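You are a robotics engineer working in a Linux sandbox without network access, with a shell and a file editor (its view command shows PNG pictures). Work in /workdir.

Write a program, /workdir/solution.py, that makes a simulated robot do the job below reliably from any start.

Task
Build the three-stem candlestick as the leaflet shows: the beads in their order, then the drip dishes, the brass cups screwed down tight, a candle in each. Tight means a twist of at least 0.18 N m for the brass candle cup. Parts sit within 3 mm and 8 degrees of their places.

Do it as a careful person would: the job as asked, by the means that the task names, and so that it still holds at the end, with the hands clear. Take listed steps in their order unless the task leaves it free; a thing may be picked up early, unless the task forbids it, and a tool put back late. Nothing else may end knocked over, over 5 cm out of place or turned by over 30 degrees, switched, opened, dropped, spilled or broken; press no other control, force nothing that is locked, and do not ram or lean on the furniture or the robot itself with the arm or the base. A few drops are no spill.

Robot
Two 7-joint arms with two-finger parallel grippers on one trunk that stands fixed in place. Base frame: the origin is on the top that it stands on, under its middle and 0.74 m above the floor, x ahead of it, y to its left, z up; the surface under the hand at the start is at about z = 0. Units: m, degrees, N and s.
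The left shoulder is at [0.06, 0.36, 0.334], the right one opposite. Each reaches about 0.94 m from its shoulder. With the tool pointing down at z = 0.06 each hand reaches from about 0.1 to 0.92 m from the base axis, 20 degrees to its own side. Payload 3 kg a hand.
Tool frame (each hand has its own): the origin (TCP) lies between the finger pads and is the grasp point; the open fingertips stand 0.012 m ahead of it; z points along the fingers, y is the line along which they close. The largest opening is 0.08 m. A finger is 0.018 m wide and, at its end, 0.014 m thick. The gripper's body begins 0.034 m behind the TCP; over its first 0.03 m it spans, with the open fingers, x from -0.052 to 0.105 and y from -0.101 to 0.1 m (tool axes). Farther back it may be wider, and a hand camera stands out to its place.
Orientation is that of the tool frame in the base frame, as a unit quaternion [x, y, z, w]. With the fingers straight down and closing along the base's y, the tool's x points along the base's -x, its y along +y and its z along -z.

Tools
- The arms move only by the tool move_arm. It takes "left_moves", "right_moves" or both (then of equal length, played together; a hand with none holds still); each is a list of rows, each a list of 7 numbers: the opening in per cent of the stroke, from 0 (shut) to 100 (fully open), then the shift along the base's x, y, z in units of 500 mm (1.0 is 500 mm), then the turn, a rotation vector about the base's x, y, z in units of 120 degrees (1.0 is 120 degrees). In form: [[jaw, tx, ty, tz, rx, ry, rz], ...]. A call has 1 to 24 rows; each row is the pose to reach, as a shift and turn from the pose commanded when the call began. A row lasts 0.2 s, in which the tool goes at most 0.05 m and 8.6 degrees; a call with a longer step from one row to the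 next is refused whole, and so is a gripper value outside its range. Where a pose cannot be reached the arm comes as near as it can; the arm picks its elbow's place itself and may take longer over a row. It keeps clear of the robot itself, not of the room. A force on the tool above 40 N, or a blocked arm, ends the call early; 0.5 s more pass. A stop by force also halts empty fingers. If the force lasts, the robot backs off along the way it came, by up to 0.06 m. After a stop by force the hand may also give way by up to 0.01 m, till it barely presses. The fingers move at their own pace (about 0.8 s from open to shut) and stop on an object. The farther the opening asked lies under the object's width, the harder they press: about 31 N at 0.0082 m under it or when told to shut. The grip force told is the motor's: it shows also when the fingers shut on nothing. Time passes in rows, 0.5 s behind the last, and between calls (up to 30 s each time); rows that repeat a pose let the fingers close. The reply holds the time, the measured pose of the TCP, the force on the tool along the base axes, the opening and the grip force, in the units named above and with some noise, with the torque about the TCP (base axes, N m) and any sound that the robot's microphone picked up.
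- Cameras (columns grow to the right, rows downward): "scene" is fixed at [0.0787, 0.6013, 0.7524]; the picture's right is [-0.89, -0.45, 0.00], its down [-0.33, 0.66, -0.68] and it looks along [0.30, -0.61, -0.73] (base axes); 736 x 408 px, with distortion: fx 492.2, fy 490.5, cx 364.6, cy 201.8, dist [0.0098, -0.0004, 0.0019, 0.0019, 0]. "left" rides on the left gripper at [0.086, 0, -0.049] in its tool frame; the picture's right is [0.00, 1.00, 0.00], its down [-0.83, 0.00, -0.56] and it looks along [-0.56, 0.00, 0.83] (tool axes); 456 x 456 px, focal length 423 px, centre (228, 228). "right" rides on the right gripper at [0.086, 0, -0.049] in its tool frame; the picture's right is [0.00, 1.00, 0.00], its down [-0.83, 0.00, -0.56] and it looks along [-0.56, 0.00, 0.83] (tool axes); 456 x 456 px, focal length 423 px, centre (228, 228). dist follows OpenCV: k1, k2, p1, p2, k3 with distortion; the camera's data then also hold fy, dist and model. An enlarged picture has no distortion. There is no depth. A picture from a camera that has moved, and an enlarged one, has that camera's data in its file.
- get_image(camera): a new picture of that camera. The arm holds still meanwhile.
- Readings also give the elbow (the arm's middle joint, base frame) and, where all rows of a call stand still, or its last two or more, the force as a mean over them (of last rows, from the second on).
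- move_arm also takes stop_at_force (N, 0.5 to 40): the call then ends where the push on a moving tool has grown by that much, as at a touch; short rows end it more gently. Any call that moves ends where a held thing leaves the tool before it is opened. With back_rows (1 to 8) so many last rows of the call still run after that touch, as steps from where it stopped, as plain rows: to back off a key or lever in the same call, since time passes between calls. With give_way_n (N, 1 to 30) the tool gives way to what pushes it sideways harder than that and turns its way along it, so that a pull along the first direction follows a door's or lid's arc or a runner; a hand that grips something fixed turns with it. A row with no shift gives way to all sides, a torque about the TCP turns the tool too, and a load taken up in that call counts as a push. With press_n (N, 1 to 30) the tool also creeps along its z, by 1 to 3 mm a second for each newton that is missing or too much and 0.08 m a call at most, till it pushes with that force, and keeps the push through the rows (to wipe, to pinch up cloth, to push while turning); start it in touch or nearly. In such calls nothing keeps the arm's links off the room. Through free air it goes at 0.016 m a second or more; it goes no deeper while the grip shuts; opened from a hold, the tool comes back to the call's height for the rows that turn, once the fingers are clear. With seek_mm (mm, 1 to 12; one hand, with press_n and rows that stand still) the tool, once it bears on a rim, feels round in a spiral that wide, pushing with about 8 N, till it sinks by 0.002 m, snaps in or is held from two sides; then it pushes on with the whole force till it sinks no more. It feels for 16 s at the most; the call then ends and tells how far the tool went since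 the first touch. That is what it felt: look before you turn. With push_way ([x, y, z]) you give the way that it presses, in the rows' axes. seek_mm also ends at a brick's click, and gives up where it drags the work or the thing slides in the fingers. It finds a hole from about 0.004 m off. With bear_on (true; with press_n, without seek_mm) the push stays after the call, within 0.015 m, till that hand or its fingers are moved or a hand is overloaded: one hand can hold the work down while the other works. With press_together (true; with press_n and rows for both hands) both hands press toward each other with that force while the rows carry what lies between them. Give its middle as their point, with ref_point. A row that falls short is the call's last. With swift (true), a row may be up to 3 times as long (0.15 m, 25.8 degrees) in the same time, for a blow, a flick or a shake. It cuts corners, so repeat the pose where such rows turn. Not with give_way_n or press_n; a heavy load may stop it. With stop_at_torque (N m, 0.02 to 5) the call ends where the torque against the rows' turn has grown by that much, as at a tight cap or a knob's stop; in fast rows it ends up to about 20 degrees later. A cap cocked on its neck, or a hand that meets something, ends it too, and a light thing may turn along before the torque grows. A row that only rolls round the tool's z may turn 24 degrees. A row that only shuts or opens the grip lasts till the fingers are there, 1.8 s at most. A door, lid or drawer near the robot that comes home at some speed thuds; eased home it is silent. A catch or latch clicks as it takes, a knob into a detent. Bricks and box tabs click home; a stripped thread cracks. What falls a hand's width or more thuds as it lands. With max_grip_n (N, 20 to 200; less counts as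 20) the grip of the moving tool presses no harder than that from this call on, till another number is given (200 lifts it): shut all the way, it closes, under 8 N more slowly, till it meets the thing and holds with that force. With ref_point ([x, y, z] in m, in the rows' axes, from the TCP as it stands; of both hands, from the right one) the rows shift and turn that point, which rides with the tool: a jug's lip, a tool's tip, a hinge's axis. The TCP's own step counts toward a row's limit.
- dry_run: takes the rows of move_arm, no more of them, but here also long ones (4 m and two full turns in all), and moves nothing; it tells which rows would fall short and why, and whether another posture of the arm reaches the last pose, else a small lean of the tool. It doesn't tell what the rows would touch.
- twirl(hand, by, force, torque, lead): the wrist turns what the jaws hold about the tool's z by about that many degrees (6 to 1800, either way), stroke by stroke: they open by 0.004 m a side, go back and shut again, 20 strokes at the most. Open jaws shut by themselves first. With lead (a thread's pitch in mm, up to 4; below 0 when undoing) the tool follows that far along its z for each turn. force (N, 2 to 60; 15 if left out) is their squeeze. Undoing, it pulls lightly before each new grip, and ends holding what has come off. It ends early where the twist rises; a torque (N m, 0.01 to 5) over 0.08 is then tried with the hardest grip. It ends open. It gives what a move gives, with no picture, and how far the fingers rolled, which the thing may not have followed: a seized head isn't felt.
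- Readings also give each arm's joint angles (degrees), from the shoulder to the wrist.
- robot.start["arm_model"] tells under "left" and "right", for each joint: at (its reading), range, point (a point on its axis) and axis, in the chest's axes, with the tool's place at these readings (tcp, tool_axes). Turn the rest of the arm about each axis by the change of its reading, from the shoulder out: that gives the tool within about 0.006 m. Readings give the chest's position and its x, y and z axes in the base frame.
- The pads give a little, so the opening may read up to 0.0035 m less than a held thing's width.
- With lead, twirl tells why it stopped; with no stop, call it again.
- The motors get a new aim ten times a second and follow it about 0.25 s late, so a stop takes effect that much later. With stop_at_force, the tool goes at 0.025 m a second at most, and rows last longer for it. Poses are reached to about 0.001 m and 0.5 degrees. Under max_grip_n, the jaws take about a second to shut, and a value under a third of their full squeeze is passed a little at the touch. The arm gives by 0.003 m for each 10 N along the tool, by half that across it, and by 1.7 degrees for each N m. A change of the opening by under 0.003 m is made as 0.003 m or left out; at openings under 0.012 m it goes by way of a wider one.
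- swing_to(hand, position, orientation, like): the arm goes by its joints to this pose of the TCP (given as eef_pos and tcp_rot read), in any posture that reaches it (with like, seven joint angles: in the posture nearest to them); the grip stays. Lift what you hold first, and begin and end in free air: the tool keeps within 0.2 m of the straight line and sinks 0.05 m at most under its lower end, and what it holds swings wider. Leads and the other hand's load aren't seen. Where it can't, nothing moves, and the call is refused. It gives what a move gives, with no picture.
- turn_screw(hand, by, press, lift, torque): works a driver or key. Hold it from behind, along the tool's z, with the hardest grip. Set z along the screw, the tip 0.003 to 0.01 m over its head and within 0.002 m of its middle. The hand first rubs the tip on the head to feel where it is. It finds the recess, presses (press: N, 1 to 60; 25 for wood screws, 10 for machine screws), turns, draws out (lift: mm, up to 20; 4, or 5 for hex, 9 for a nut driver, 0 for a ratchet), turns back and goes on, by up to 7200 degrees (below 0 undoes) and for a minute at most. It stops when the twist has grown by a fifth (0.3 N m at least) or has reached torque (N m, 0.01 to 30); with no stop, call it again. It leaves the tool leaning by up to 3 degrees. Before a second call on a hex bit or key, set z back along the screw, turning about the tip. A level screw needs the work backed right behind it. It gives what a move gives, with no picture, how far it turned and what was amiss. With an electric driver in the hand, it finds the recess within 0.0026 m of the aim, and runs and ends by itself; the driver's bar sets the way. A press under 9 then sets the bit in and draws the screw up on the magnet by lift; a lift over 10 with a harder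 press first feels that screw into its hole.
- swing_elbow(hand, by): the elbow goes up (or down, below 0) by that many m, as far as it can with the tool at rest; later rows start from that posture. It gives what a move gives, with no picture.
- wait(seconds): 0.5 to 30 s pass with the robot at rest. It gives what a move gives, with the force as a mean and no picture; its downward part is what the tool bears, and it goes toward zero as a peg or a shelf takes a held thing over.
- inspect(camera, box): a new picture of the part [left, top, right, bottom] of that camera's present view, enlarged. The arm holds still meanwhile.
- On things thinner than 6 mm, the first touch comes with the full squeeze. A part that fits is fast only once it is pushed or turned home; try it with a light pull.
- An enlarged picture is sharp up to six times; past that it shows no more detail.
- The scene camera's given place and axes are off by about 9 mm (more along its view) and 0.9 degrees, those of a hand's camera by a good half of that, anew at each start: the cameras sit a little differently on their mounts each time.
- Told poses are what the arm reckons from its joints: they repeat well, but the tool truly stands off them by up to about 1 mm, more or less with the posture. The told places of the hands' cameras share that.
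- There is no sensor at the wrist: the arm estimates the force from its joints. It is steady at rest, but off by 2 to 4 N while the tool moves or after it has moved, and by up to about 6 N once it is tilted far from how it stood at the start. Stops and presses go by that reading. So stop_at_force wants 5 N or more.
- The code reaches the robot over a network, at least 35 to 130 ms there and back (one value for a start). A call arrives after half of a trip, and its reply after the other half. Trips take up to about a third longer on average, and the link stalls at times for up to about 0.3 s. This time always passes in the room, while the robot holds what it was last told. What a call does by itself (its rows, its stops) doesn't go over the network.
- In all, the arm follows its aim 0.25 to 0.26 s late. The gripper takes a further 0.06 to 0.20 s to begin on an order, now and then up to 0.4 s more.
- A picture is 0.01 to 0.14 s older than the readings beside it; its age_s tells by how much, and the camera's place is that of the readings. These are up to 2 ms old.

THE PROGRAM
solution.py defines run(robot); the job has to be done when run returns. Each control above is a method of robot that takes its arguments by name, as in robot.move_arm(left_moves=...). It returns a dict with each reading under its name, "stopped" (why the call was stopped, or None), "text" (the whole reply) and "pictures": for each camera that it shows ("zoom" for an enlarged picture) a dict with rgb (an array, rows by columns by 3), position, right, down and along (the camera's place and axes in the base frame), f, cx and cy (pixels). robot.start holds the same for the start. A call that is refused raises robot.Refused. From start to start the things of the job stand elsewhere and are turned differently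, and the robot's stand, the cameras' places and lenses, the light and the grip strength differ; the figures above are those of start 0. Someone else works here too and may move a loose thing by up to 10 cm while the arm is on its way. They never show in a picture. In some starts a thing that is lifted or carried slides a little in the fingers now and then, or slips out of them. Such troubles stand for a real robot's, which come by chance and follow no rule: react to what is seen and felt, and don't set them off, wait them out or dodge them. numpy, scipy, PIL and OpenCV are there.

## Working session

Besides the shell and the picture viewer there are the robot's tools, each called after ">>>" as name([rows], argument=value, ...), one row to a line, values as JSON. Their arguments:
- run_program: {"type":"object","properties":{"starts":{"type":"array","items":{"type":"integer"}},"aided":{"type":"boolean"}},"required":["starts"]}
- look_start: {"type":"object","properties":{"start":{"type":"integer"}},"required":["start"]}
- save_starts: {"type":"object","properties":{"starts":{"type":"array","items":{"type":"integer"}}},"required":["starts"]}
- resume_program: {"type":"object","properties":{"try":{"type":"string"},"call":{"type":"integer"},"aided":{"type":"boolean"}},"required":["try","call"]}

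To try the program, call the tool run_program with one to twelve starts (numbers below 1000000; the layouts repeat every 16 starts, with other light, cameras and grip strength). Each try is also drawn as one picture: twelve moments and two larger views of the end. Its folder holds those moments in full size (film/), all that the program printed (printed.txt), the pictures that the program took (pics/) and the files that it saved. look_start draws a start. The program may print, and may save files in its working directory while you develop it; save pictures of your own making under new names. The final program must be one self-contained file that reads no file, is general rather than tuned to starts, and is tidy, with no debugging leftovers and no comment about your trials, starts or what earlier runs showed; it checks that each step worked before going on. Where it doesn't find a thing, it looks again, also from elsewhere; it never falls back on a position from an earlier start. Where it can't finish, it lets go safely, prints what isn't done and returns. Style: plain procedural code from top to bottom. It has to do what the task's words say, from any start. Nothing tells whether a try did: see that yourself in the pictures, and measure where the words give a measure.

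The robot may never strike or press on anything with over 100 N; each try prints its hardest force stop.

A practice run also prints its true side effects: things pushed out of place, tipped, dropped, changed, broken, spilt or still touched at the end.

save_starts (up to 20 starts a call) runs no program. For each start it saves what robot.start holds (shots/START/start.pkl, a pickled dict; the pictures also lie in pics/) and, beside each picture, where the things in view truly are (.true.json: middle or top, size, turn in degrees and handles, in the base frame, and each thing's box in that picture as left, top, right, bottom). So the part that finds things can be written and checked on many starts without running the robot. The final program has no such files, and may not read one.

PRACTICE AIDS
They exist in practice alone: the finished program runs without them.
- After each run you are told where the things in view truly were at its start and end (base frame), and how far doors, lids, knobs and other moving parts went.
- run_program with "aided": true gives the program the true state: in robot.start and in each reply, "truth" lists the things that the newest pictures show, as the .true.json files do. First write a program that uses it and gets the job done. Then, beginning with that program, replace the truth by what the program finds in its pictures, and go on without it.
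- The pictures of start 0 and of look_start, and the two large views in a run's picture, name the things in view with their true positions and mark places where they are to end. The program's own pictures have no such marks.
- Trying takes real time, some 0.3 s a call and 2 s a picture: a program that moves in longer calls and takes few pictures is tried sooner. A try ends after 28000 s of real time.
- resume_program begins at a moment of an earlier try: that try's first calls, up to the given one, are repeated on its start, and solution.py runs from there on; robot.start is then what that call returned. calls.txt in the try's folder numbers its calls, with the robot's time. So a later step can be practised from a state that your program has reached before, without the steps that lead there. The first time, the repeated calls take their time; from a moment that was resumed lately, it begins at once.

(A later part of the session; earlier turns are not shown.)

```bash
cd /workdir && cat src/a_head.py src/b_const.py src/b_kinds.py src/c_geom.py src/d_coll.py src/d_stand.py
```

```text
"""Build the three-stem candlestick: beads, drip dishes, screwed-on cups, candles.

The hand cameras are calibrated and the table is surveyed.  Every part is then
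measured by fitting its shape to enlarged pictures, stood upright if need be,
put on its stem and checked.  Lengths are in metres; poses are 4 x 4 matrices
in the base frame.
"""
import heapq

import cv2
import numpy as np
from scipy.optimize import least_squares
from scipy.spatial.transform import Rotation

HANDS = ("left", "right")
OTHER = {"left": "right", "right": "left"}
UP = np.array([0.0, 0.0, 1.0])
MM = 0.001

world = {}  # the robot, its last readings and all that has been measured


class Setback(Exception):
    """A step did not work out; the scene has to be looked at afresh."""


FULL_OPENING = 0.08
FAR_ENOUGH = 0.03   # gaps beyond this count as free
SWING_ROOM = 0.02   # room kept while the arm swings
READY = (0, -35, 0, 135, 0, 80, 0)    # joint angles, degrees
PARKED = (0, -80, 0, 120, 0, 80, 0)
CAMERA_MOUNT = np.array([[0, -0.829, -0.5592, 0.086], [1, 0, 0, 0], [0, -0.5592, 0.829, -0.049], [0, 0, 0, 1]])

BOARD_HALF = (0.14, 0.32, 0.012)
LEAFLET_HALF_WIDTH = 0.21
STAND_HALF = (0.04, 0.118, 0.042)
TIPS = np.array([(0, -0.09, 0.122), (0, 0, 0.14), (0, 0.09, 0.122)])  # the stems' tops, from the stand's middle
HANDLING_GRIP = 25  # N
TIGHT = 0.3         # N m, with a margin over what is asked


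def kind(colour, outline, circles, rounding=1, either_way=False, shown_from=-100):
    """A round part: its outline (radius, height) and the circles on it that show, in mm from its middle.

    A circle is (radius, height, end it is seen from, least cosine between that end and the line of sight).
    """
    if either_way:
        top = outline[-1][1]
        circles = circles + [(6.2, top, 1, 0.25), (4.7, top - 1.5, 1, 0.6)]
        circles += [(r, -z, -end, least) for r, z, end, least in circles]
        outline = [(r, -z) for r, z in outline[::-1] if z] + outline
    outline, circles = np.array(outline) * MM, np.reshape(circles, (-1, 4)) * (MM, MM, 1, 1)
    return {"outline": outline, "circles": circles, "colour": colour, "either way": either_way,
            "radius": outline[:, 0].max(), "height": np.ptp(outline[:, 1]), "rounding": rounding * MM,
            "shown from": shown_from * MM}


KINDS = {
    "green": kind("green", [(18, 0), (17.9, 5), (16.5, 11.5), (13.2, 17)], [(13.3, 17, 1, 0.1)], 5, True),
    "blue": kind("blue", [(20.9, 0), (20.2, 4), (18.6, 8), (15.6, 12), (10.6, 16)], [], 12, True),
    "purple": kind("purple", [(22, 0), (21.5, 4.2), (12.1, 16)], [(12.1, 16, 1, 0.1)], 12, True),
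    "yellow": kind("yellow", [(15, 0), (15, 13), (13, 15)], [(13.4, 15, 1, 0.1)], 2, True),
    "orange": kind("orange", [(25, 0), (24.5, 4.6), (21, 8.6), (16, 11)], [], 8, True),
    "dish": kind("white", [(17.5, -8), (22.5, -5), (27, -0.6), (27, 8)],
                 [(27, 8, 1, 0.1), (24, 8, 1, 0.1), (4.5, -3.2, 1, 0.55), (5.5, -8, -1, 0.2)], 2),
    "cup": kind("yellow", [(13, -17), (13.4, -16), (13.4, 15.5), (12.9, 17)],
                [(11.5, 17, 1, 0.15), (12.9, 17, 1, 0.15), (5, -17, -1, 0.2), (13, -17, -1, 0.15)]),
    "candle": kind("red", [(9.8, -41), (9.8, 28), (7.8, 35), (2.5, 41)], [], 2, shown_from=-17),
    "tip": kind("yellow", [(4, -19.7), (4, -1), (3, 0)], [(3, 0, 1, 0.1)]),
}

# Typical colours as (log red/green, log blue/green).
COLOURS = {
    "green": [(-0.24, -0.3)], "blue": [(-0.24, 0.36)], "purple": [(0.38, 0.34)], "red": [(1.1, -0.17)],
    "orange": [(0.55, -0.72), (0.8, -1.05)], "yellow": [(0.08, -0.68), (0.22, -0.95), (0.42, -1.4)],
    "plain": [(0.0, -0.03), (0.1, -0.2), (0.17, -0.32), (0.32, -0.2), (0.29, -0.47)],
}

# The leaflet's steps, as (part, stem).
JOB = [("green", 0), ("green", 2), ("purple", 1), ("blue", 0), ("blue", 2), ("yellow", 1), ("orange", 1)]
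JOB += [(name, stem) for name in ("dish", "cup", "candle") for stem in (0, 2, 1)]
SUNK = {"dish": 0.010, "cup": 0.018}  # how far the next part reaches down into these
RESTING_TILTS = {"candle": (90,), "cup": (75, 90, 105), "yellow": (75, 90), "dish": (20, 40, 65, 90, 130, 155)}
GRIP_ABOVE_MIDDLE = {"dish": 0.002, "cup": 0.006, "candle": 0.016}

# ------------------------------------------------------------------ geometry

def unit(v):
    v = np.asarray(v, float)
    return v / np.maximum(np.linalg.norm(v, axis=-1, keepdims=True), 1e-12)


def angle_between(a, b):
    return np.degrees(np.arccos(np.clip(np.sum(unit(a) * unit(b), -1), -1, 1)))


def pose(position=(0, 0, 0), rotation=np.eye(3)):
    T = np.eye(4)
    T[:3, :3], T[:3, 3] = rotation, position
    return T


def turn(axis, degrees):
    return Rotation.from_rotvec(unit(axis) * np.radians(degrees)).as_matrix()


def shifted(T, shift):
    T = np.array(T)
    T[..., :3, 3] += shift
    return T


def backed(T, distance):
    """The tool pose drawn back along its own fingers."""
    return shifted(T, -distance * T[..., :3, 2])


def apply(T, points):
    return points @ np.swapaxes(T[..., :3, :3], -1, -2) + T[..., None, :3, 3]


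def upright_to(axis):
    """The least rotation that takes z to the axis."""
    hinge = np.cross(UP, axis)
    return turn(hinge if np.linalg.norm(hinge) > 1e-9 else (1, 0, 0), angle_between(UP, axis))


def tool_rotation(yaw, lean=0.0):
    """Fingers down, turned by yaw; a positive lean raises the camera's side."""
    return turn(UP, yaw) @ turn((0, 1, 0), lean) @ np.diag([-1.0, 1.0, -1.0])


# ---------------------------------------------------------------- kinematics

def read_arm(start, hand):
    model = start["arm_model"][hand]
    chest = pose(start["chest position"], np.array(start["chest axes"]).T)
    tool = pose(model["tcp"], Rotation.from_matrix(np.array(model["tool_axes"]).T).as_matrix())
    return {"at": np.radians(model["at"]), "range": np.radians(model["range"]),
            "point": apply(chest, np.array(model["point"])),
            "axis": unit(np.array(model["axis"]) @ chest[:3, :3].T), "tool": chest @ tool}


def forward(hand, postures):
    """Tool poses, joint points and joint axes for a batch of postures."""
    arm = world["arms"][hand]
    postures = np.atleast_2d(postures)
    T = np.tile(np.eye(4), (len(postures), 1, 1))
    points, axes = [], []
    for j in range(7):
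        points.append(T[:, :3, :3] @ arm["point"][j] + T[:, :3, 3])
        axes.append(T[:, :3, :3] @ arm["axis"][j])
        K = np.cross(np.eye(3), arm["axis"][j])
        by = (postures[:, j] - arm["at"][j])[:, None, None]
        T[:, :3, :3] = T[:, :3, :3] @ (np.eye(3) + np.sin(by) * K + (1 - np.cos(by)) * (K @ K))
        T[:, :3, 3] = points[-1] - T[:, :3, :3] @ arm["point"][j]
    return T @ arm["tool"], np.stack(points, 1), np.stack(axes, 1)


def strain(hand, postures):
    """How awkward the postures are (near a limit, elbow or wrist twisted), with its gradient."""
    low, high = world["arms"][hand]["range"].T
    near_low, near_high = np.exp((low - postures) / 0.12), np.exp((postures - high) / 0.12)
    twist = np.array([0.02, 0.03, 0.15, 0.0, 0.08, 0.0, 0.0])
    cost = (near_low + near_high + twist * postures ** 2).sum(-1)
    return cost, (near_high - near_low) / 0.12 + 2 * twist * postures


def inverse(hand, poses, postures, relax=0):
    """Postures for the poses, from the given ones; the first `relax` steps also ease the strain."""
    low, high = world["arms"][hand]["range"].T
    q = np.array(postures, float)
    for step in range(relax + 14):
        T, points, axes = forward(hand, q)
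        twist = Rotation.from_matrix(poses[:, :3, :3] @ np.swapaxes(T[:, :3, :3], 1, 2)).as_rotvec()
        error = np.hstack([poses[:, :3, 3] - T[:, :3, 3], 0.3 * twist])
        J = np.concatenate([np.cross(axes, T[:, None, :3, 3] - points), 0.3 * axes], 2)
        ease = np.clip(-0.5 * strain(hand, q)[1], -0.15, 0.15) * (step < relax)
        wanted = error[..., None] - np.swapaxes(J, 1, 2) @ ease[..., None]
        change = ease + (J @ np.linalg.solve(np.swapaxes(J, 1, 2) @ J + 3e-4 * np.eye(6), wanted))[..., 0]
        change /= np.maximum(1, np.abs(change).max(1, keepdims=True) / 0.4)
        q = np.clip(q + change, low + 0.04, high - 0.04)
    return q, np.linalg.norm(error, axis=1) < 0.5 * MM


def first_guesses(hand, poses):
    """Several starting postures for each pose: the elbow to either side, the wrist roughly rolled."""
    arm = world["arms"][hand]
    out = poses[:, :3, 3] - 0.2 * poses[:, :3, 2] - arm["point"][0]
    bearing = np.arctan2(out[:, 1], out[:, 0]) * arm["axis"][0, 2]
    far = np.clip((np.hypot(out[:, 0], out[:, 1]) - 0.3) / 0.45, 0, 1)
    guesses = []
    for elbow, wrist in ((0, 0), (0.8, 0), (-0.8, 0), (0, 1.5), (0, -1.5)):
        q = np.zeros((len(poses), 7))
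        q[:, 0], q[:, 2], q[:, 4] = bearing - elbow, elbow, wrist
        q[:, 1], q[:, 3], q[:, 5] = -0.1 + far, 2.7 - 1.5 * far, 0.8
        T, _, axes = forward(hand, q)
        has, wants = T[:, :3, 1], poses[:, :3, 1]
        roll = np.arctan2(np.sum(np.cross(has, wants) * axes[:, 6], 1), np.sum(has * wants, 1))
        middle = arm["range"][6].mean()
        q[:, 6] = (roll - middle + np.pi) % (2 * np.pi) - np.pi + middle
        guesses.append(q)
    return np.stack(guesses, 1)


# ---------------------------------------------------------------- collisions

def box(T, half, rounding=0.0):
    return {"pose": T, "half": np.array(half, float) - rounding, "rounding": rounding}


def cylinder(centre, axis, radius, half_length, rounding=0.0):
    return box(pose(centre, upright_to(axis)), (radius, half_length), rounding)


def capsule(a, b, radius):
    a, b = np.asarray(a, float), np.asarray(b, float)
    return cylinder((a + b) / 2, b - a, radius, np.linalg.norm(b - a) / 2 + radius, radius)


def distance_to(shape, points):
    local = np.abs((points - shape["pose"][:3, 3]) @ shape["pose"][:3, :3])
    if len(shape["half"]) == 2:
        local = np.stack([np.hypot(local[..., 0], local[..., 1]), local[..., 2]], -1)
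    over = local - shape["half"]
    outside = np.sqrt(np.sum(np.maximum(over, 0) ** 2, -1))
    return outside + np.minimum(over.max(-1), 0) - shape["rounding"]


def clearance(balls, shapes):
    """The least gap, up to FAR_ENOUGH, between each set of balls (x, y, z, radius) and the shapes."""
    centres = balls[..., :3].mean(1)
    spread = (np.linalg.norm(balls[..., :3] - centres[:, None], axis=-1) + balls[..., 3]).max(1)
    gaps = np.full(len(balls), FAR_ENOUGH)
    for shape in shapes:
        near = np.flatnonzero(distance_to(shape, centres) - spread < gaps)
        if len(near):
            gap = distance_to(shape, balls[near, :, :3]) - balls[near, :, 3]
            gaps[near] = np.minimum(gaps[near], gap.min(1))
    return gaps


def box_skin(low, high, step, margin):
    """Balls all over the faces of a box."""
    ticks = [np.linspace(a, b, int(np.ceil((b - a) / step)) + 1) for a, b in zip(low, high)]
    grid = np.stack(np.meshgrid(*ticks), -1).reshape(-1, 3)
    skin = grid[(np.isclose(grid, low) | np.isclose(grid, high)).any(1)]
    return np.column_stack([skin, np.full(len(skin), margin)])


def gripper_balls(opening):
    """The fingers and the gripper's body, in the tool frame, as separate sets of balls."""
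    finger = box_skin((-0.009, 0, -0.034), (0.009, 0.014, 0.012), 0.008, 0.001)
    finger[:, 1] += opening / 2 + np.clip(-finger[:, 2] - 0.004, 0, 0.03) * 0.45 * (finger[:, 1] > 0)
    camera = box_skin((-0.014, -0.015, -0.028), (0.014, 0.015, 0.002), 0.015, 0.004)
    camera[:, :3] = apply(CAMERA_MOUNT @ pose(rotation=turn(UP, 90)), camera[:, :3]) + (0.0, 0, -0.004)
    return [np.vstack([finger, finger * (1, -1, 1, 1)]),
            box_skin((-0.018, -0.1, -0.06), (0.018, 0.1, -0.035), 0.013, 0.005),
            np.vstack([camera, box_skin((-0.052, -0.018, -0.082), (-0.03, 0.018, -0.044), 0.013, 0.004),
                       [(x, 0, -0.1 + 0.33 * (x - 0.03), 0.012) for x in (0.04, 0.055, 0.07)]]),
            np.array([(0, y, z, 0.032) for y in np.linspace(-0.08, 0.08, 7) for z in (-0.08, -0.115)]
                     + [(0, 0, z, 0.055) for z in (-0.145, -0.18, -0.215, -0.25)])]


def part_balls(name, grip):
    """A held part in the tool frame; grip is its pose there."""
    ring = np.radians(np.arange(0, 360, 30))
    skin = np.array([(r * np.cos(a), r * np.sin(a), z) for r, z in KINDS[name]["outline"] for a in ring])
    return np.column_stack([apply(grip, skin), np.zeros(len(skin))])


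def tool_clearance(poses, ball_sets, shapes):
    gaps = np.full(len(poses), FAR_ENOUGH)
    for balls in ball_sets:
        free = np.flatnonzero(gaps > -0.002)
        radii = np.broadcast_to(balls[:, 3:], (len(free), len(balls), 1))
        placed = np.concatenate([apply(poses[free], balls[:, :3]), radii], 2)
        gaps[free] = np.minimum(gaps[free], clearance(placed, shapes))
    return gaps


def link_balls(hand, postures):
    """The arm from above the shoulder to the wrist."""
    _, point, axis = forward(hand, postures)
    along = unit(np.sum((point[:, 4] - point[:, 3]) * axis[:, 4], 1, keepdims=True) * axis[:, 4])
    balls = [(point[:, 1] + t * (point[:, 2] - point[:, 1]), 0.07) for t in (0.7, 0.9)]
    balls += [(point[:, 3] + side * axis[:, 3], 0.07) for side in (-0.05, 0.05)]
    balls += [(point[:, 4] - back * along, 0.07) for back in (0.32, 0.25)]
    balls += [(point[:, 4] - back * along + side * axis[:, 5], radius)
              for back in (0.17, 0.09, 0.0) for side, radius in ((0.0, 0.062), (0.07, 0.06))]
    return np.stack([np.column_stack([c, np.full(len(c), r)]) for c, r in balls], 1)


def robot_shapes(hand):
    """What the hand has to keep clear of on the robot itself: trunk, both pedestals, the other arm."""
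    shapes = [capsule((0, 0, 0), (0, 0, 0.9), 0.04), box(pose((0, 0, 0.0)), (0.085, 0.045, 0.05)),
              box(pose((0, 0, 0.95)), (0.13, 0.15, 0.15))]
    for side in HANDS:
        shoulder = world["arms"][side]["point"][0]
        foot = shoulder * (1, 1, 0)
        shapes += [capsule(foot, shoulder, 0.075), capsule(foot + (-0.09, 0, 0.04), foot + (-0.02, 0, 0.04), 0.08),
                   box(pose(foot + (-0.04, 0, 0)), (0.115, 0.096, 0.03), 0.02)]
    T, point, axis = (v[0] for v in forward(OTHER[hand], posture(OTHER[hand])))
    shapes += [capsule(point[1] - 0.06 * axis[1], point[1] + 0.06 * axis[1], 0.08),
               capsule(point[1], point[2], 0.085), capsule(point[3], point[4], 0.11),
               capsule(point[4], T[:3, 3] - 0.07 * T[:3, 2], 0.13)]
    return shapes


def part_shape(part):
    shape = KINDS[part["kind"]]
    return cylinder(part["centre"], part["axis"], shape["radius"], shape["height"] / 2, shape["rounding"])


def obstacles(hand, without=()):
    parts = [part_shape(p) for p in world["parts"] if not any(p is skipped for skipped in without)]
    return robot_shapes(hand) + world["room"] + stand_shapes() + parts


def postures_for(hand, poses, shapes):
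    """The easiest clear posture for each pose, and its strain (infinite where there is none)."""
    guesses = first_guesses(hand, poses)
    count = guesses.shape[1]
    q, reached = inverse(hand, np.repeat(poses, count, 0), guesses.reshape(-1, 7), relax=26)
    cost = np.where(reached, strain(hand, q)[0], np.inf)
    gaps = clearance(link_balls(hand, q[reached]), shapes)
    cost[reached] += np.where(gaps > 0, 20 * (FAR_ENOUGH - gaps), np.inf)
    best = cost.reshape(-1, count).argmin(1) + count * np.arange(len(poses))
    return q[best], cost[best]



# ----------------------------------------------------------------- the stand

def stack_top(names):
    """The height at which the next part rests on a stack of these."""
    return STAND_HALF[2] + sum(KINDS[name]["height"] - SUNK.get(name, 0) for name in names)


def on_stem(stem, height):
    return apply(world["stand"], TIPS * (1, 1, 0))[stem] + height * UP


def crown(stem):
    """The topmost thing of a stem: its kind, its height, and from where up it shows."""
    stack = world["stacks"][stem]
    if stack and stack[-1] in ("cup", "candle"):
        return stack[-1], stack_top(stack[:-1]) + KINDS[stack[-1]]["height"] / 2, None
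    return "tip", TIPS[stem, 2], stack_top(stack) - TIPS[stem, 2] + 0.002


def stand_base():
    return box(world["stand"], STAND_HALF)


def stand_shapes():
    if world["stand"] is None:
        return []
    shapes = [stand_base()]
    for stem, stack in enumerate(world["stacks"]):
        shapes.append(capsule(on_stem(stem, 0), on_stem(stem, TIPS[stem, 2] - 0.004), 0.006))
        for level, name in enumerate(stack):
            centre = on_stem(stem, stack_top(stack[:level]) + KINDS[name]["height"] / 2)
            shapes.append(part_shape({"kind": name, "centre": centre, "axis": UP}))
    return shapes
```

```bash
cd /workdir && cat src/e_move.py src/f_view.py src/g_fit.py
```

```text
# -------------------------------------------------------------------- motion

def call(control, **arguments):
    """Use a control of the robot and keep its readings."""
    reply = getattr(world["robot"], control)(**arguments)
    if "t" in reply:
        world["readings"] = reply
    return reply


def tool_pose(hand):
    readings = world["readings"]
    return pose(readings[hand + "_eef_pos"], Rotation.from_quat(readings[hand + "_tcp_rot"]).as_matrix())


def posture(hand):
    return np.radians(world["readings"][hand + "_joint angles"])


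def grip_width(hand):
    return world["readings"][hand + "_grip_width"]


def rows_through(hand, poses):
    now = tool_pose(hand)
    jaw = 100 * world["opening"][hand] / FULL_OPENING
    twists = Rotation.from_matrix(poses[:, :3, :3] @ now[:3, :3].T).as_rotvec(degrees=True)
    rows = np.column_stack([np.full(len(poses), jaw), (poses[:, :3, 3] - now[:3, 3]) / 0.5, twists / 120])
    return {hand + "_moves": rows.tolist()}


def move(hand, poses, **options):
    """Take the tool through the poses, one a row; tell why the move stopped, if it did."""
    return call("move_arm", **rows_through(hand, poses), **options)["stopped"]


def line(start, end, step):
    shift = end[:3, 3] - start[:3, 3]
    twist = Rotation.from_matrix(end[:3, :3] @ start[:3, :3].T).as_rotvec()
    count = int(np.clip(np.ceil(max(np.linalg.norm(shift) / step, np.linalg.norm(twist) / 0.1)), 1, 24))
    return np.array([pose(start[:3, 3] + t * shift, Rotation.from_rotvec(t * twist).as_matrix() @ start[:3, :3])
                     for t in np.arange(1, count + 1) / count])


def slide(hand, T, step=0.02, **options):
    return move(hand, line(tool_pose(hand), T, step), **options)


def set_jaws(hand, opening, **options):
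    world["opening"][hand] = float(np.clip(opening, 0, FULL_OPENING))
    slide(hand, tool_pose(hand), **options)


def carried_balls(hand):
    held = world["held"]
    load = [part_balls(held["part"]["kind"], held["grip"])] if held and held["hand"] == hand else []
    return gripper_balls(grip_width(hand)) + load


def path_gaps(hand, start, end, shapes):
    """Tool places, and gaps to the shapes, while the joints go straight from one posture to the other."""
    t = np.linspace(0, 1, 4 + int(np.abs(end - start).sum() / 0.06))
    path = start + t[:, None] * (end - start)
    T = forward(hand, path)[0]
    gaps = np.minimum(tool_clearance(T, carried_balls(hand), shapes), clearance(link_balls(hand, path), shapes))
    return T[:, :3, 3], gaps


def path_is_clear(hand, start, end, shapes):
    """The way may be as narrow as its ends are, but has to widen away from them."""
    places, gaps = path_gaps(hand, start, end, shapes)
    from_start, from_end = (np.linalg.norm(places - places[i], axis=1) for i in (0, -1))
    needed = np.minimum(gaps[0] + 0.1 * from_start, gaps[-1] + 0.1 * from_end) - 0.002
    return (gaps >= np.minimum(needed, SWING_ROOM)).all()


def waypoints(hand, start, goal):
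    """Postures to travel by: above both ends, above the middle, and drawn in toward the shoulder."""
    ends = np.array([start, (start + goal) / 2, goal])
    poses = forward(hand, ends)[0]
    rises = (0.03, 0.07, 0.13, 0.22)
    above, reached = inverse(hand, np.concatenate([shifted(poses, rise * UP) for rise in rises]), np.tile(ends, (len(rises), 1)))
    drawn_in = [(q[0] + q[2], lift, 0, elbow, 0, np.radians(180) - lift - elbow, q[6])
                for q in ends for lift, elbow in np.radians([(-35, 135), (-25, 155), (-5, 140)])]
    return [start, goal] + list(above[reached]) + list(np.array(drawn_in))


def find_route(hand, goal, shapes):
    """The quickest clear chain of postures that leads to the goal, or None."""
    nodes = np.array(waypoints(hand, posture(hand), goal))
    seconds = 0.8 + np.degrees(np.abs(nodes[:, None] - nodes)).max(2) / 42
    seconds += 4 * np.linalg.norm(forward(hand, nodes)[0][:, None, :3, 3] - forward(hand, nodes)[0][:, :3, 3], axis=2)
    queue, settled = [(0, 0, [0])], set()
    while queue:
        _, spent, chain = heapq.heappop(queue)
        last = chain[-1]
        if last in settled or (last and not path_is_clear(hand, nodes[chain[-2]], nodes[last], shapes)):
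            continue
        if last == 1:
            return nodes[chain[1:]]
        settled.add(last)
        for other in set(range(len(nodes))) - settled:
            cost = spent + seconds[last, other]
            heapq.heappush(queue, (cost + (other != 1) * seconds[other, 1], cost, chain + [other]))
    return None


def swing(hand, q):
    T = forward(hand, q)[0][0]
    return call("swing_to", hand=hand, position=T[:3, 3].tolist(), like=np.degrees(q).tolist(),
                orientation=Rotation.from_matrix(T[:3, :3]).as_quat().tolist())["stopped"]


def follow(hand, q):
    """Lead the tool, row by row, the way it would go if the joints went straight to the posture."""
    start = posture(hand)
    path = forward(hand, start + np.linspace(0, 1, 200)[:, None] * (q - start))[0]
    shifts = np.linalg.norm(np.diff(path[:, :3, 3], axis=0), axis=1)
    twists = Rotation.from_matrix(path[1:, :3, :3] @ np.swapaxes(path[:-1, :3, :3], 1, 2)).magnitude()
    progress = np.cumsum(np.maximum(shifts / 0.035, np.degrees(twists) / 6))
    marks = np.linspace(0, progress[-1], int(progress[-1]) + 2)[1:]
    path = path[1 + np.minimum(np.searchsorted(progress, marks), len(progress) - 1)]
    for first in range(0, len(path), 24):
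        stopped = move(hand, path[first:first + 24])
        if stopped:
            return stopped
    return None


def go_leg(hand, q):
    """Swing where the joints' way is roomy and plain; close to the robot itself, or leaning back, use rows."""
    places, gaps = path_gaps(hand, posture(hand), q, robot_shapes(hand))
    astray = np.linalg.norm(np.cross(places - places[0], unit(places[-1] - places[0])), axis=1).max()
    sinks = places[[0, -1], 2].min() - places[:, 2].min()
    if gaps.min() >= FAR_ENOUGH and astray < 0.16 and sinks < 0.04 and places[:, 2].max() < 0.55:
        try:
            return swing(hand, q)
        except world["robot"].Refused:
            pass
    return follow(hand, q)


def travel(hand, goal):
    """Bring the arm to a posture through free air; tell whether it got there."""
    held = world["held"]
    shapes = obstacles(hand, [held["part"]] if held else [])
    route = find_route(hand, goal, shapes)
    for q in [] if route is None else route:
        stopped = go_leg(hand, q)
        if stopped:
            raise Setback(f"the {hand} arm was stopped on its way: {stopped}")
    return route is not None


def take_turn(hand):
    """Lean the other arm back, out of this one's way, and bring this one forward."""
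    for side, wanted in ((OTHER[hand], PARKED), (hand, READY)):
        if (tool_pose(side)[2, 3] > 0.55) != (wanted is PARKED):
            for stage in (READY, wanted):
                q = np.radians(stage)
                q[6] = np.clip(posture(side)[6], -2, 0.5)
                if np.abs(q - posture(side)).max() > 0.1 and not travel(side, q):
                    raise Setback(f"the {side} arm found no way")
    world["working hand"] = hand



# ------------------------------------------------------------------ pictures

def picture(hand, region=None):
    """A picture of the hand's camera, or a region of it enlarged."""
    reply = call("inspect", camera=hand, box=region) if region else call("get_image", camera=hand)
    data = reply["pictures"]["zoom" if region else hand]
    axes = Rotation.from_matrix(np.column_stack([data["right"], data["down"], data["along"]])).as_matrix()
    return {"hand": hand, "rgb": data["rgb"], "told": pose(data["position"], axes), "f": data["f"],
            "middle": np.array([data["cx"], data["cy"]]) - 0.5, "tool": tool_pose(hand), "opening": grip_width(hand)}


def steady_picture(hand):
    call("wait", seconds=0.5)
    return picture(hand)


def camera_pose(view):
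    return view["told"] @ world["mount error"][view["hand"]]


def project(view, points):
    T = camera_pose(view)
    local = (points - T[:3, 3]) @ T[:3, :3]
    return view["middle"] + view["f"] * local[..., :2] / np.maximum(local[..., 2:], 1e-3)


def rays(view, pixels):
    flat = (np.asarray(pixels, float) - view["middle"]) / view["f"]
    return unit(np.concatenate([flat, np.ones_like(flat[..., :1])], -1) @ camera_pose(view)[:3, :3].T)


def at_height(view, pixels, height):
    """Where the pixels' rays meet a level plane."""
    eye, along = camera_pose(view)[:3, 3], rays(view, pixels)
    return eye + along * (height - eye[2]) / np.minimum(along[..., 2:], -1e-3)


def in_sight(view, points):
    """Whether the points lie in the picture and are not behind the fingers."""
    pixels = project(view, points)
    seen = (pixels > 1).all(-1) & (pixels < np.array(view["rgb"].shape[1::-1]) - 2).all(-1)
    eye, local = ((p - view["tool"][:3, 3]) @ view["tool"][:3, :3] for p in (camera_pose(view)[:3, 3], points))
    for x in np.linspace(-0.009, 0.009, 5):
        meets = eye + (local - eye) * (x - eye[0]) / np.minimum(local[..., :1] - eye[0], -1e-3)
        beside = np.abs(meets[..., 1]) - view["opening"] / 2
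        seen &= (local[..., 0] > x - 0.004) | (meets[..., 2] > 0.0135) | (beside < -0.001) | (beside > 0.024)
    return seen


def region_about(view, point, reach):
    """The square of the picture that holds what lies within reach of a point; None if the point is out of view."""
    size, middle = view["rgb"].shape[0], project(view, point)
    if not in_sight(view, point):
        return None
    half = int(np.clip(reach * view["f"] / np.linalg.norm(point - view["told"][:3, 3]), size / 12, size / 2 - 1))
    left, top = (int(v) for v in np.clip(middle - half, 0, size - 2 * half))
    return [left, top, left + 2 * half, top + 2 * half]


def close_up(view, point, reach):
    region = region_about(view, point, reach)
    return region and picture(view["hand"], region)


def crop(view, point, reach):
    region = region_about(view, point, reach)
    return region and {**view, "rgb": view["rgb"][region[1]:region[3], region[0]:region[2]], "middle": view["middle"] - region[:2]}


def look_at(hand, target, distance, wish):
    """A picture of the target from where `wish`, a cost of the viewing direction, is low; None if there is no way."""
    turns = np.array([tool_rotation(yaw, lean) for yaw in range(0, 360, 20) for lean in (-15, 0, 18, 34, 52)])
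    directions = turns @ CAMERA_MOUNT[:3, 2]
    poses = np.array([pose(target - distance * d - R @ CAMERA_MOUNT[:3, 3], R) for R, d in zip(turns, directions)])
    shapes = obstacles(hand)
    sight = target - np.linspace(0.05, distance, 16)[:, None] * directions[:, None]
    blocked = clearance(np.concatenate([sight, np.full((len(sight), 16, 1), 0.012)], 2), shapes) < 0
    free = np.flatnonzero(tool_clearance(poses, carried_balls(hand), shapes) > 0.015)
    if len(free) == 0:
        return None
    q, cost = postures_for(hand, poses[free], shapes)
    cost += (wish(directions) + 2 * blocked)[free] + 0.15 * np.abs(q - posture(hand)).max(1)
    for i in np.argsort(cost)[:4]:
        if np.isfinite(cost[i]) and travel(hand, q[i]):
            return steady_picture(hand)
    return None


def from_above(directions):
    return angle_between(directions, -UP) / 12


def unlike(views):
    """The wish for a slanting view from another side than those so far."""
    def wish(directions):
        cost = np.abs(angle_between(directions, -UP) - 34) / 25
        for view in views:
            cost += np.clip(58 - angle_between(directions, view["told"][:3, 2]), 0, None) ** 2 / 900
        return cost
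    return wish


# ------------------------------------------------------------ fitting shapes

RIM = 48  # points on an outline


def tints(rgb, blur):
    """Brightness, redness and blueness of each pixel, as logarithms."""
    light = np.log(cv2.GaussianBlur(rgb.astype(np.float32), (0, 0), blur) + 8)
    return light - light[..., 1:2] * np.float32([1, 0, 1])


def likeness(tint, colour):
    """How far, from 0 to 1, each pixel is of that colour."""
    def distance(names):
        return np.min([np.hypot(tint[..., 0] - u, tint[..., 2] - v) for name in names for u, v in COLOURS[name]], 0)
    if colour == "white":
        bright = tint[..., 1] - np.percentile(tint[::4, ::4, 1], 97)
        return np.clip(1.15 + bright / 0.7, 0, 1) * np.clip(2.5 - np.hypot(tint[..., 0], tint[..., 2]) / 0.2, 0, 1)
    return np.clip(0.5 + (distance(set(COLOURS) - {colour}) - distance([colour])) / 0.2, 0, 1)


def across(axes):
    """Two directions square to each axis and to each other."""
    first = unit(np.cross(axes, (0.36, 0.8, 0.48)))
    return first, np.cross(axes, first)


def fan(axes, count):
    angles = np.linspace(0, 2 * np.pi, count, endpoint=False)[:, None]
    first, second = across(axes)
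    return np.cos(angles) * first[:, None] + np.sin(angles) * second[:, None]


def outline_points(shape, centres, axes, eye):
    """Evenly spaced points on the outline that each posed shape has from the eye, and the outward normals."""
    sight, axes = (centres - eye)[:, None], axes[:, None]
    sideways = fan(unit(sight[:, 0]), 36)
    normals = sideways
    for _ in range(2):
        along = np.sum(normals * axes, -1, keepdims=True)
        extent = np.sqrt(1 - np.minimum(along ** 2, 1)) * shape["outline"][:, 0] + along * shape["outline"][:, 1]
        corner, outward = shape["outline"][extent.argmax(-1)], unit(normals - along * axes)
        normals = unit(sideways - sight * extent.max(-1, keepdims=True) / np.sum(sight ** 2, -1, keepdims=True))
    corners = corner[..., :1] * outward + corner[..., 1:] * axes
    sides = np.roll(corners, -1, 1) - corners
    normals = np.cross(sides, sight + corners)
    lengths = np.linalg.norm(normals, axis=-1) + 1e-12
    ends = np.cumsum(lengths, 1)
    marks = ends[:, -1:] * (np.arange(RIM) + 0.5) / RIM
    side = (np.arange(len(ends))[:, None], (ends[:, None] < marks[..., None]).sum(-1))
    share = 1 - (ends[side] - marks) / lengths[side]
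    return centres[:, None] + corners[side] + share[..., None] * sides[side], unit(normals[side])


def edge_points(shape, centres, axes, eye):
    """Points, normals and weights of all edges in sight: first the outline, then the circles."""
    points, normals = ([v] for v in outline_points(shape, centres, axes, eye))
    weights = [np.ones(points[0].shape[:2])]
    spokes = fan(axes, 20)
    for radius, height, end, least in shape["circles"]:
        ring = centres[:, None] + height * axes[:, None] + radius * spokes
        points.append(ring)
        normals.append(unit(np.cross(np.cross(axes[:, None], spokes), ring - eye)))
        facing = end * np.sum(unit(eye - ring) * axes[:, None], -1)
        weights.append(np.clip((facing - least) / 0.15, 0, 1))
    return np.hstack(points), np.hstack(normals), np.hstack(weights)


def find_edges(view, layers, points, normals, reach):
    """How far along each normal, within reach, the picture has its edge, and how plain that edge is (0 to 1)."""
    pixels = project(view, points)
    steps = np.linspace(-1.2, 1.2, 13, dtype=np.float32)
    stride = (project(view, points + reach * normals) - pixels).astype(np.float32)
    probes = (pixels.astype(np.float32)[..., None, :] + steps[:, None] * stride[..., None, :]).reshape(len(points), -1, 2)
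    seen = cv2.remap(layers, probes, None, cv2.INTER_LINEAR, borderMode=cv2.BORDER_REPLICATE).reshape(*points.shape[:2], 13, 4)
    change = seen[..., :-2, :] - seen[..., 2:, :]
    contrast = np.sqrt(np.sum(change[..., :3] ** 2, -1))
    strength = contrast / (contrast + 0.07)
    strength[:, :RIM] *= 0.35 + 0.65 * np.clip(2 * change[:, :RIM, :, 3], -0.3, 1)
    liked = strength * (1 - 0.3 * steps[1:-1] ** 2)
    best = liked.argmax(-1)[..., None]
    near = contrast ** 2 * (np.abs(np.arange(11) - best) <= 1) + 1e-9
    offsets = reach * (near * steps[1:-1]).sum(-1) / near.sum(-1)
    return offsets, np.take_along_axis(strength, best, -1)[..., 0], in_sight(view, points)


def fit(name, views, centres, axes, give, reaches, shown_from=None):
    """Fit the shape to the pictures from each first guess; return the best centre and axis, and their score.

    `give` is how freely (x, y, z in m, axis in radians) a fit may leave its guess; `reaches` are in mm.
    Edges lower on the part than `shown_from` count as hidden.
    """
    shape = KINDS[name]
    shown_from = shape["shown from"] if shown_from is None else shown_from
    centres, axes = (np.array(v, float) for v in np.broadcast_arrays(np.atleast_2d(centres), np.atleast_2d(axes)))
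    give = np.array([*give[:3], give[3], give[3], give[3]])
    stiffness, moved = (1.5 * MM / give) ** 2, np.zeros((len(centres), 6))
    for reach in np.array(reaches) * MM:
        stacks = []
        for view in views:
            scale = view["f"] / np.linalg.norm(centres[0] - view["told"][:3, 3])
            tint = tints(view["rgb"], max(0.6, 0.13 * reach * scale))
            stacks.append(np.dstack([tint, likeness(tint, shape["colour"])]).astype(np.float32))
        for _ in range(3):
            normal_matrix, pull, support, counted = np.diag(stiffness), -stiffness * moved, 0, 0
            for view, layers in zip(views, stacks):
                points, normals, weights = edge_points(shape, centres, axes, camera_pose(view)[:3, 3])
                offsets, strength, seen = find_edges(view, layers, points, normals, reach)
                seen &= np.sum((points - centres[:, None]) * axes[:, None], -1) > shown_from
                agreement = strength / (1 + (offsets / max(0.4 * reach, 0.7 * MM)) ** 2) - 0.3
                support, counted = support + (weights * seen * agreement).sum(1), counted + seen[:, :RIM].sum(1)
                weights = weights * seen * strength ** 2 / (1 + (offsets / (0.5 * reach)) ** 2)
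                slopes = np.concatenate([normals, np.cross(points - centres[:, None], normals)], -1)
                normal_matrix = normal_matrix + np.swapaxes(slopes * weights[..., None], 1, 2) @ slopes
                pull = pull + np.sum(slopes * (weights * offsets)[..., None], 1)
            step = np.linalg.solve(normal_matrix + np.diag([0.1] * 3 + [3e-5] * 3), pull[..., None])[..., 0]
            centres, axes, moved = centres + step[:, :3], unit(axes + np.cross(step[:, 3:], axes)), moved + step
        scores = support / np.maximum(counted, 24) - 0.02 * np.sum((moved / give) ** 2, 1)
        keep = np.argsort(-scores)[:max(len(scores) // 3, 16)]
        centres, axes, moved, scores = centres[keep], axes[keep], moved[keep], scores[keep]
    return centres[0], axes[0], scores[0]
```

```bash
cd /workdir && cat src/h_find.py src/i_parts.py
```

```text
# ------------------------------------------- finding the stand and the room

def spots(view, colour, radius):
    """The pixels where a patch of that colour and about that radius stands out, the plainest first."""
    layer = likeness(tints(view["rgb"], 0.7), colour).astype(np.float32)
    size = radius * view["f"] / np.linalg.norm(at_height(view, view["middle"], 0.05) - view["told"][:3, 3])
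    contrast = cv2.GaussianBlur(layer, (0, 0), 0.6 * size) - cv2.GaussianBlur(layer, (0, 0), 1.6 * size)
    peaks = (contrast > 0.12) & (contrast == cv2.dilate(contrast, np.ones((2 * int(size) + 1,) * 2)))
    pixels = np.argwhere(peaks)[np.argsort(-contrast[peaks]), ::-1].astype(float)
    return pixels[in_sight(view, at_height(view, pixels, 0.05))]


def around(point, reach, step):
    ticks = np.arange(-reach, reach + step / 2, step)
    return point + np.array([(x, y, 0) for x in ticks for y in ticks])


def sight_crown(wide, stem, reach):
    """Where, within reach of its expected place, the stem's topmost thing is, and the close-up; None if it isn't."""
    name, height, shown_from = crown(stem)
    view = close_up(wide, on_stem(stem, height), reach + 0.008 + KINDS[name]["radius"] + KINDS[name]["height"] / 4)
    if view is None:
        return None
    guesses = around(on_stem(stem, height), reach, 0.004)
    centre, _, score = fit(name, [view], guesses, UP, (0.02, 0.02, 1e-5, 1e-4), (3, 1.5, 0.8), shown_from)
    note("crown", stem, name, centre - on_stem(stem, height), score)
    return (centre, view) if score > 0.3 else None


def stand_through(first, last):
    across_x, across_y = (last - first)[:2]
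    return pose((*(first + last)[:2] / 2, 0), turn(UP, np.degrees(np.arctan2(-across_x, across_y))))


def stand_guesses(view):
    """Poses of the stand for which the picture has a fitting spot at each stem, the likeliest first."""
    places = []
    for stem in range(3):
        name, height, _ = crown(stem)
        pixels = spots(view, KINDS[name]["colour"], KINDS[name]["radius"])[:60]
        places.append(at_height(view, pixels, height - 0.007 * (name == "tip")))
    span, centre = places[2] - places[0][:, None], (places[2] + places[0][:, None]) / 2
    misfit = np.abs(np.linalg.norm(span[..., :2], axis=-1) - np.ptp(TIPS[:, 1])) + (span[..., 1] <= 0)
    misfit += np.linalg.norm((centre[:, :, None] - places[1])[..., :2], axis=-1).min(-1, initial=1)
    pairs = np.argwhere(misfit < 0.025)[np.argsort(misfit[misfit < 0.025])]
    return [stand_through(places[0][first], places[2][last]) for first, last in pairs[:5]]


def see_stand(wide):
    """Take the stand's pose from this view; tell whether all three stems were made out."""
    before = world["stand"]
    for guess in ([] if before is None else [before]) + stand_guesses(wide):
        world["stand"] = guess
        first = sight_crown(wide, 0, 0.012)
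        last = first and sight_crown(wide, 2, 0.012)
        if last:
            world["stand"] = stand_through(first[0], last[0])
            if sight_crown(wide, 1, 0.008):
                return True
    world["stand"] = before
    return False


def locate_stand(hand):
    """Look where the stand was or is likely to be, and from elsewhere if that doesn't show it."""
    middle = np.array([0.38, 0, 0.05]) if world["stand"] is None else on_stem(1, 0.1)
    for shift in ((0, 0), (0, -0.12), (0, 0.12), (-0.12, 0), (0.05, -0.22), (0.05, 0.22)):
        wide = look_at(hand, middle + (*shift, 0), 0.45, from_above)
        if wide and see_stand(wide):
            return
    raise Setback("the stand is not to be seen")


def adjust_camera(hand, sightings):
    """Fit how the camera sits on its hand, and where the stand is, to the tips as seen; return the misses."""
    stand = world["stand"]

    def misses(x):
        world["mount error"][hand] = pose(x[:3] * MM, Rotation.from_rotvec(x[3:6], degrees=True).as_matrix())
        world["stand"] = stand @ pose((*(x[6:8] * MM), 0), turn(UP, x[8]))
        tips = apply(world["stand"], TIPS)
        off = [(project(view, tips[stem]) - pixel) * np.linalg.norm(tips[stem] - view["told"][:3, 3]) / view["f"]
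               for view, stem, pixel in sightings]
        return np.concatenate([np.ravel(off) / (0.4 * MM), x / (4, 4, 4, 0.5, 0.5, 0.5, 50, 50, 20)])

    best = least_squares(misses, np.zeros(9), loss="soft_l1").x
    return np.linalg.norm(misses(best)[:-9].reshape(-1, 2), axis=1) * 0.4 * MM


def calibrate(hand):
    """Look at the stems' tips from several sides until the views agree."""
    views, sightings = [], []
    for distance in (0.3, 0.26, 0.3, 0.26, 0.34, 0.28, 0.32, 0.24):
        wide = look_at(hand, on_stem(1, 0.12), distance, unlike(views))
        if wide is None:
            continue
        views.append(wide)
        for stem in range(3):
            seen = sight_crown(wide, stem, 0.024 if len(views) < 4 else 0.012)
            if seen:
                sightings.append((seen[1], stem, project(seen[1], seen[0])))
        agreeing = np.sum(adjust_camera(hand, sightings) < 0.8 * MM) if sightings else 0
        if len(views) >= 5 and agreeing >= max(12, 0.8 * len(sightings)):
            return
    raise Setback(f"the {hand} camera could not make out the stems")


def top_map(views, height):
    """The tints of a level plane, pieced together from the pictures, and the points that they lie at."""
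    points = np.dstack(np.meshgrid(np.arange(0, 0.75, 0.002), np.arange(-0.65, 0.65, 0.002), [height], indexing="ij"))
    total, count = 0, 0
    for view in views:
        pixels = project(view, points).astype(np.float32)
        seen = in_sight(view, points)[..., None]
        total, count = total + seen * cv2.remap(tints(view["rgb"], 0.7), pixels, None, cv2.INTER_LINEAR), count + seen
    tint = total / np.maximum(count, 1)
    return np.where(count > 0, tint, np.median(tint[count[..., 0] > 0], 0)).astype(np.float32), points


def find_outline(layer, points, depth_inside):
    """The pose at which the layer is highest just within an outline and lowest just without."""
    cells = np.dstack(np.meshgrid(*[np.arange(-180, 181) * 0.002] * 2, [0], indexing="ij"))
    best, best_contrast = None, 0.08
    for yaw in range(-15, 16):
        depth = depth_inside(cells @ turn(UP, yaw)) / 0.005
        weights = depth * np.exp(-depth ** 2 / 2)
        weights /= np.where(depth > 0, weights[depth > 0].sum(), -weights[depth < 0].sum())
        contrast = cv2.filter2D(layer, -1, weights.astype(np.float32))
        if contrast.max() > best_contrast:
            best_contrast = contrast.max()
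            best = pose(points[np.unravel_index(contrast.argmax(), contrast.shape)] * (1, 1, 0), turn(UP, yaw))
    note("outline", best_contrast)
    if best is None:
        raise Setback("the board or the leaflet is not to be seen")
    return best


def room_about(board, leaflet, leaflet_half_width):
    """The table, the leaning leaflet, and the bounds that keep the arms off the walls and what hangs on them."""
    return [box(pose((0, 0, -0.5)), (3, 3, 0.5)),
            box(leaflet @ pose(rotation=turn((0, 1, 0), 30)) @ pose((0.05, 0, 0.155)), (0.05, leaflet_half_width, 0.16)),
            box(board @ pose((0.88, 0, 0)), (0.5, 3, 3)), box(board @ pose((0.77, 0, 1.25)), (0.5, 3, 0.5)),
            box(board @ pose((0, -1.19, 0)), (3, 0.5, 3))]


def measure_room(views):
    """Find the dark board and, behind it, the foot of the white leaflet."""
    tint, points = top_map(views, BOARD_HALF[2])
    board = find_outline(-tint[..., 1], points, lambda p: (BOARD_HALF[:2] - np.abs(p[..., :2])).min(-1))
    tint, points = top_map(views, 0.003)
    paper = np.clip(tint[..., 2] - tint[..., 0], -0.7, 0)
    behind = points[:, 0, 0] > board[0, 3] + 0.05
    leaflet = find_outline(paper[behind], points[behind], lambda p: np.where(
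        p[..., 0] < 0.03, np.minimum(p[..., 0], LEAFLET_HALF_WIDTH - np.abs(p[..., 1])), 1))
    world["board"] = box(board, BOARD_HALF)
    world["room"] = room_about(board, leaflet, LEAFLET_HALF_WIDTH + 0.004) + [world["board"]]


# --------------------------------------------------------- finding the parts

def floor_at(points):
    """The height of what a part would lie on there: table, board or stand."""
    heights = np.zeros(np.shape(points)[:-1])
    for shape in (world["board"], stand_base()):
        heights[distance_to(shape, points * np.array([1, 1, 0])) < 0] = shape["half"][2]
    return heights


def depth_below(name, axes):
    """How far the part reaches below its middle when its axis points that way."""
    rise = np.asarray(axes)[..., 2:]
    radii, heights = KINDS[name]["outline"].T
    return (np.sqrt(np.clip(1 - rise ** 2, 0, 1)) * radii - rise * heights).max(-1)


def axis_guesses(name):
    """The ways in which such a part can come to rest."""
    level = fan(UP[None], 16)[0]
    tilts = np.radians(RESTING_TILTS.get(name, (25, 50, 70, 90)))
    ends = [UP, -UP] if name in ("cup", "dish") else [UP]
    return np.vstack(ends + [np.sin(tilt) * level + np.cos(tilt) * UP for tilt in tilts])


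def kinds_of(colour):
    return [name for name, shape in KINDS.items() if shape["colour"] == colour and name != "tip"]


def best_fit(colour, views, guess, height_give, reaches):
    """The part of that colour that suits the pictures best; `guess` gives a kind's first centres and axes."""
    parts = []
    for name in kinds_of(colour):
        give = (0.02, 0.02, height_give, 0.2 if name in ("candle", "cup", "yellow") else 1.0)
        centre, axis, score = fit(name, views, *guess(name), give, reaches)
        axis = -axis if KINDS[name]["either way"] and axis[2] < 0 else axis
        parts.append({"kind": name, "centre": centre, "axis": axis, "score": score})
    return max(parts, key=lambda part: part["score"])


def along_ray(name, view, pixel):
    """Resting poses of a part that shows at the pixel."""
    axes = axis_guesses(name)
    shifts = np.repeat((-0.03, 0, 0.03) if name == "candle" else 0, len(axes))[:, None]
    axes = np.resize(axes, (len(shifts), 3))
    heights = floor_at(at_height(view, pixel, 0.04)) + depth_below(name, axes)[:, None] + shifts * axes[:, 2:]
    return at_height(view, pixel, heights) - shifts * axes, axes


def is_hidden(view, point, shapes):
    eye = view["told"][:3, 3]
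    sight = point + np.linspace(0, 0.4, 60)[:, None] * unit(eye - point)
    return any(distance_to(shape, sight).min() < 0 for shape in shapes)


def find_parts(views):
    """The loose parts that the pictures show."""
    screens = robot_shapes(views[0]["hand"]) + world["room"] + stand_shapes()
    parts = []
    for colour in ("red", "green", "blue", "purple", "orange", "yellow", "white"):
        tried = []
        for view in views:
            for pixel in spots(view, colour, KINDS[kinds_of(colour)[0]]["radius"]):
                point = at_height(view, pixel, floor_at(at_height(view, pixel, 0.04)) + 0.016)
                known = [part_shape(part) for part in parts if KINDS[part["kind"]]["colour"] == colour]
                if is_hidden(view, point, screens + known) or any(np.linalg.norm(point - p) < 0.008 for p in tried):
                    continue
                tried.append(point)
                crops = [crop(other, point, 0.09 if colour == "red" else 0.05) for other in views if not is_hidden(other, point, screens)]
                part = best_fit(colour, [c for c in crops if c], lambda name: along_ray(name, view, pixel), 0.001, (8, 4, 2))
                note("candidate", part["kind"], part["centre"], part["axis"], part["score"])
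                if part["score"] > -0.05:
                    parts.append(part)
    parts.sort(key=lambda part: -part["score"])
    return [part for i, part in enumerate(parts) if all(distance_to(part_shape(p), part["centre"]) > 0.003 for p in parts[:i])]


def resting_near(name, centre):
    """Resting poses of a part at about that place, on each floor that is close by."""
    axes = axis_guesses(name)
    floors = np.unique(floor_at(around(centre, 0.02, 0.02)))
    heights = (floors[:, None] + depth_below(name, axes)).reshape(-1, 1)
    return centre * (1, 1, 0) + heights * UP, np.tile(axes, (len(floors), 1))


def socket_evidence(views, part):
    """Above zero if the pictures show the cup's socket at the head of its axis, below zero if at the foot."""
    evidence = 0.0
    spokes = fan(part["axis"][None], 24)[0]
    for view in views:
        eye = camera_pose(view)[:3, 3]
        facing = unit(eye - part["centre"]) @ part["axis"]
        if abs(facing) > 0.3:
            face = part["centre"] + np.sign(facing) * part["axis"] * KINDS["cup"]["height"] / 2
            rings = project(view, face + np.arange(3, 12.6, 0.5)[:, None, None] * MM * spokes).astype(np.float32)
            steps = np.abs(np.diff(cv2.remap(tints(view["rgb"], 0.8)[..., 1], rings, None, cv2.INTER_LINEAR), axis=0))
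            bore, socket = (np.percentile(steps[ring].max(0), 35) for ring in (slice(0, 6), slice(15, 19)))
            note("end", facing, bore, socket)
            evidence += np.sign(facing) * np.clip(np.log((socket + 0.01) / (bore + 0.01)), -1.5, 1.5)
    return evidence


def measure(colour, views, centre):
    """The part that these close-ups show; `sure` tells whether its pose is beyond doubt."""
    directions = np.array([unit(centre - view["told"][:3, 3]) for view in views])
    spread = angle_between(directions[:, None], directions).max()
    part = best_fit(colour, views, lambda name: resting_near(name, centre), 0.012 if spread > 25 else 0.001, (8, 4, 2, 1.2, 0.8))
    part["sure"] = spread > 25 and part["score"] > 0.2
    if part["kind"] == "cup":
        evidence = socket_evidence(views, part)
        part["axis"] = part["axis"] * (1 if evidence >= 0 else -1)
        part["sure"] = part["sure"] and abs(evidence) > 0.8
    return part


def facing(axis):
    """The wish for a view that shows one end of a lying part."""
    return lambda directions: 4 * np.clip(0.65 - np.abs(directions @ axis), 0, None)


def study(hand, part):
    """Measure a part from several sides; tell whether this hand's camera could see its place at all."""
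    colour, views = KINDS[part["kind"]]["colour"], []
    for count in range(4):
        fresh, end_on = unlike(views), facing(part["axis"] * (count > 0 and abs(part["axis"][2]) < 0.6))
        wide = look_at(hand, part["centre"], 0.21, lambda directions: fresh(directions) + end_on(directions))
        view = wide and close_up(wide, part["centre"], 0.06 if colour == "red" else 0.045)
        if not view or any(angle_between(view["told"][:3, 2], old["told"][:3, 2]) < 5 for old in views):
            break
        views.append(view)
        part.update(measure(colour, views, part["centre"]))
        note("study", hand, part["kind"], part["centre"], part["axis"], part["score"], part["sure"])
        if part["sure"] or (count > 0 and part["score"] < 0.05):
            break
    return bool(views)


def far_hand(point):
    """The hand that reaches a place best: the one from the other side."""
    return "left" if point[1] < 0 else "right"


def survey(hand, widely=False):
    """Pictures of the table from above."""
    places = [(0.38, 0), (0.4, -0.26), (0.15, -0.17), (0.15, 0.17), (0.4, 0.26)]
    if widely:
        places += [(0.3, 0.5), (0.55, 0.38), (0.27, 0.1), (0.05, 0.13), (0.05, -0.13), (0.27, -0.1), (0.55, -0.36), (0.3, -0.48)]
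    views = [look_at(hand, np.array([*place, 0]), 0.53, from_above) for place in places]
    return [view for view in views if view]


def note_parts(views):
    """Bring the list of loose parts up to date; those that have not moved keep what is known of them."""
    known, world["parts"] = world["parts"], []
    for part in find_parts(views):
        same = [old for old in known if old.get("sure") and KINDS[old["kind"]]["colour"] == KINDS[part["kind"]]["colour"]
                and np.linalg.norm((old["centre"] - part["centre"])[:2]) < 0.007]
        world["parts"].append(same[0] if same else part)


def study_new_parts():
    """Study what has only been seen from afar, with the other hand too where doubt remains; forget what isn't there."""
    first = world["working hand"]
    for hand, any_side in ((first, False), (OTHER[first], True), (first, True)):
        for part in sorted(world["parts"], key=lambda part: part["centre"][1]):
            if not part.get("sure") and hand not in part.setdefault("tried", []) and (any_side or far_hand(part["centre"]) == hand):
                take_turn(hand)
                part["tried"].append(hand)
                if study(hand, part) and part["score"] < 0.05:
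                    forget(part)


def forget(part):
    world["parts"] = [other for other in world["parts"] if other is not part]
```

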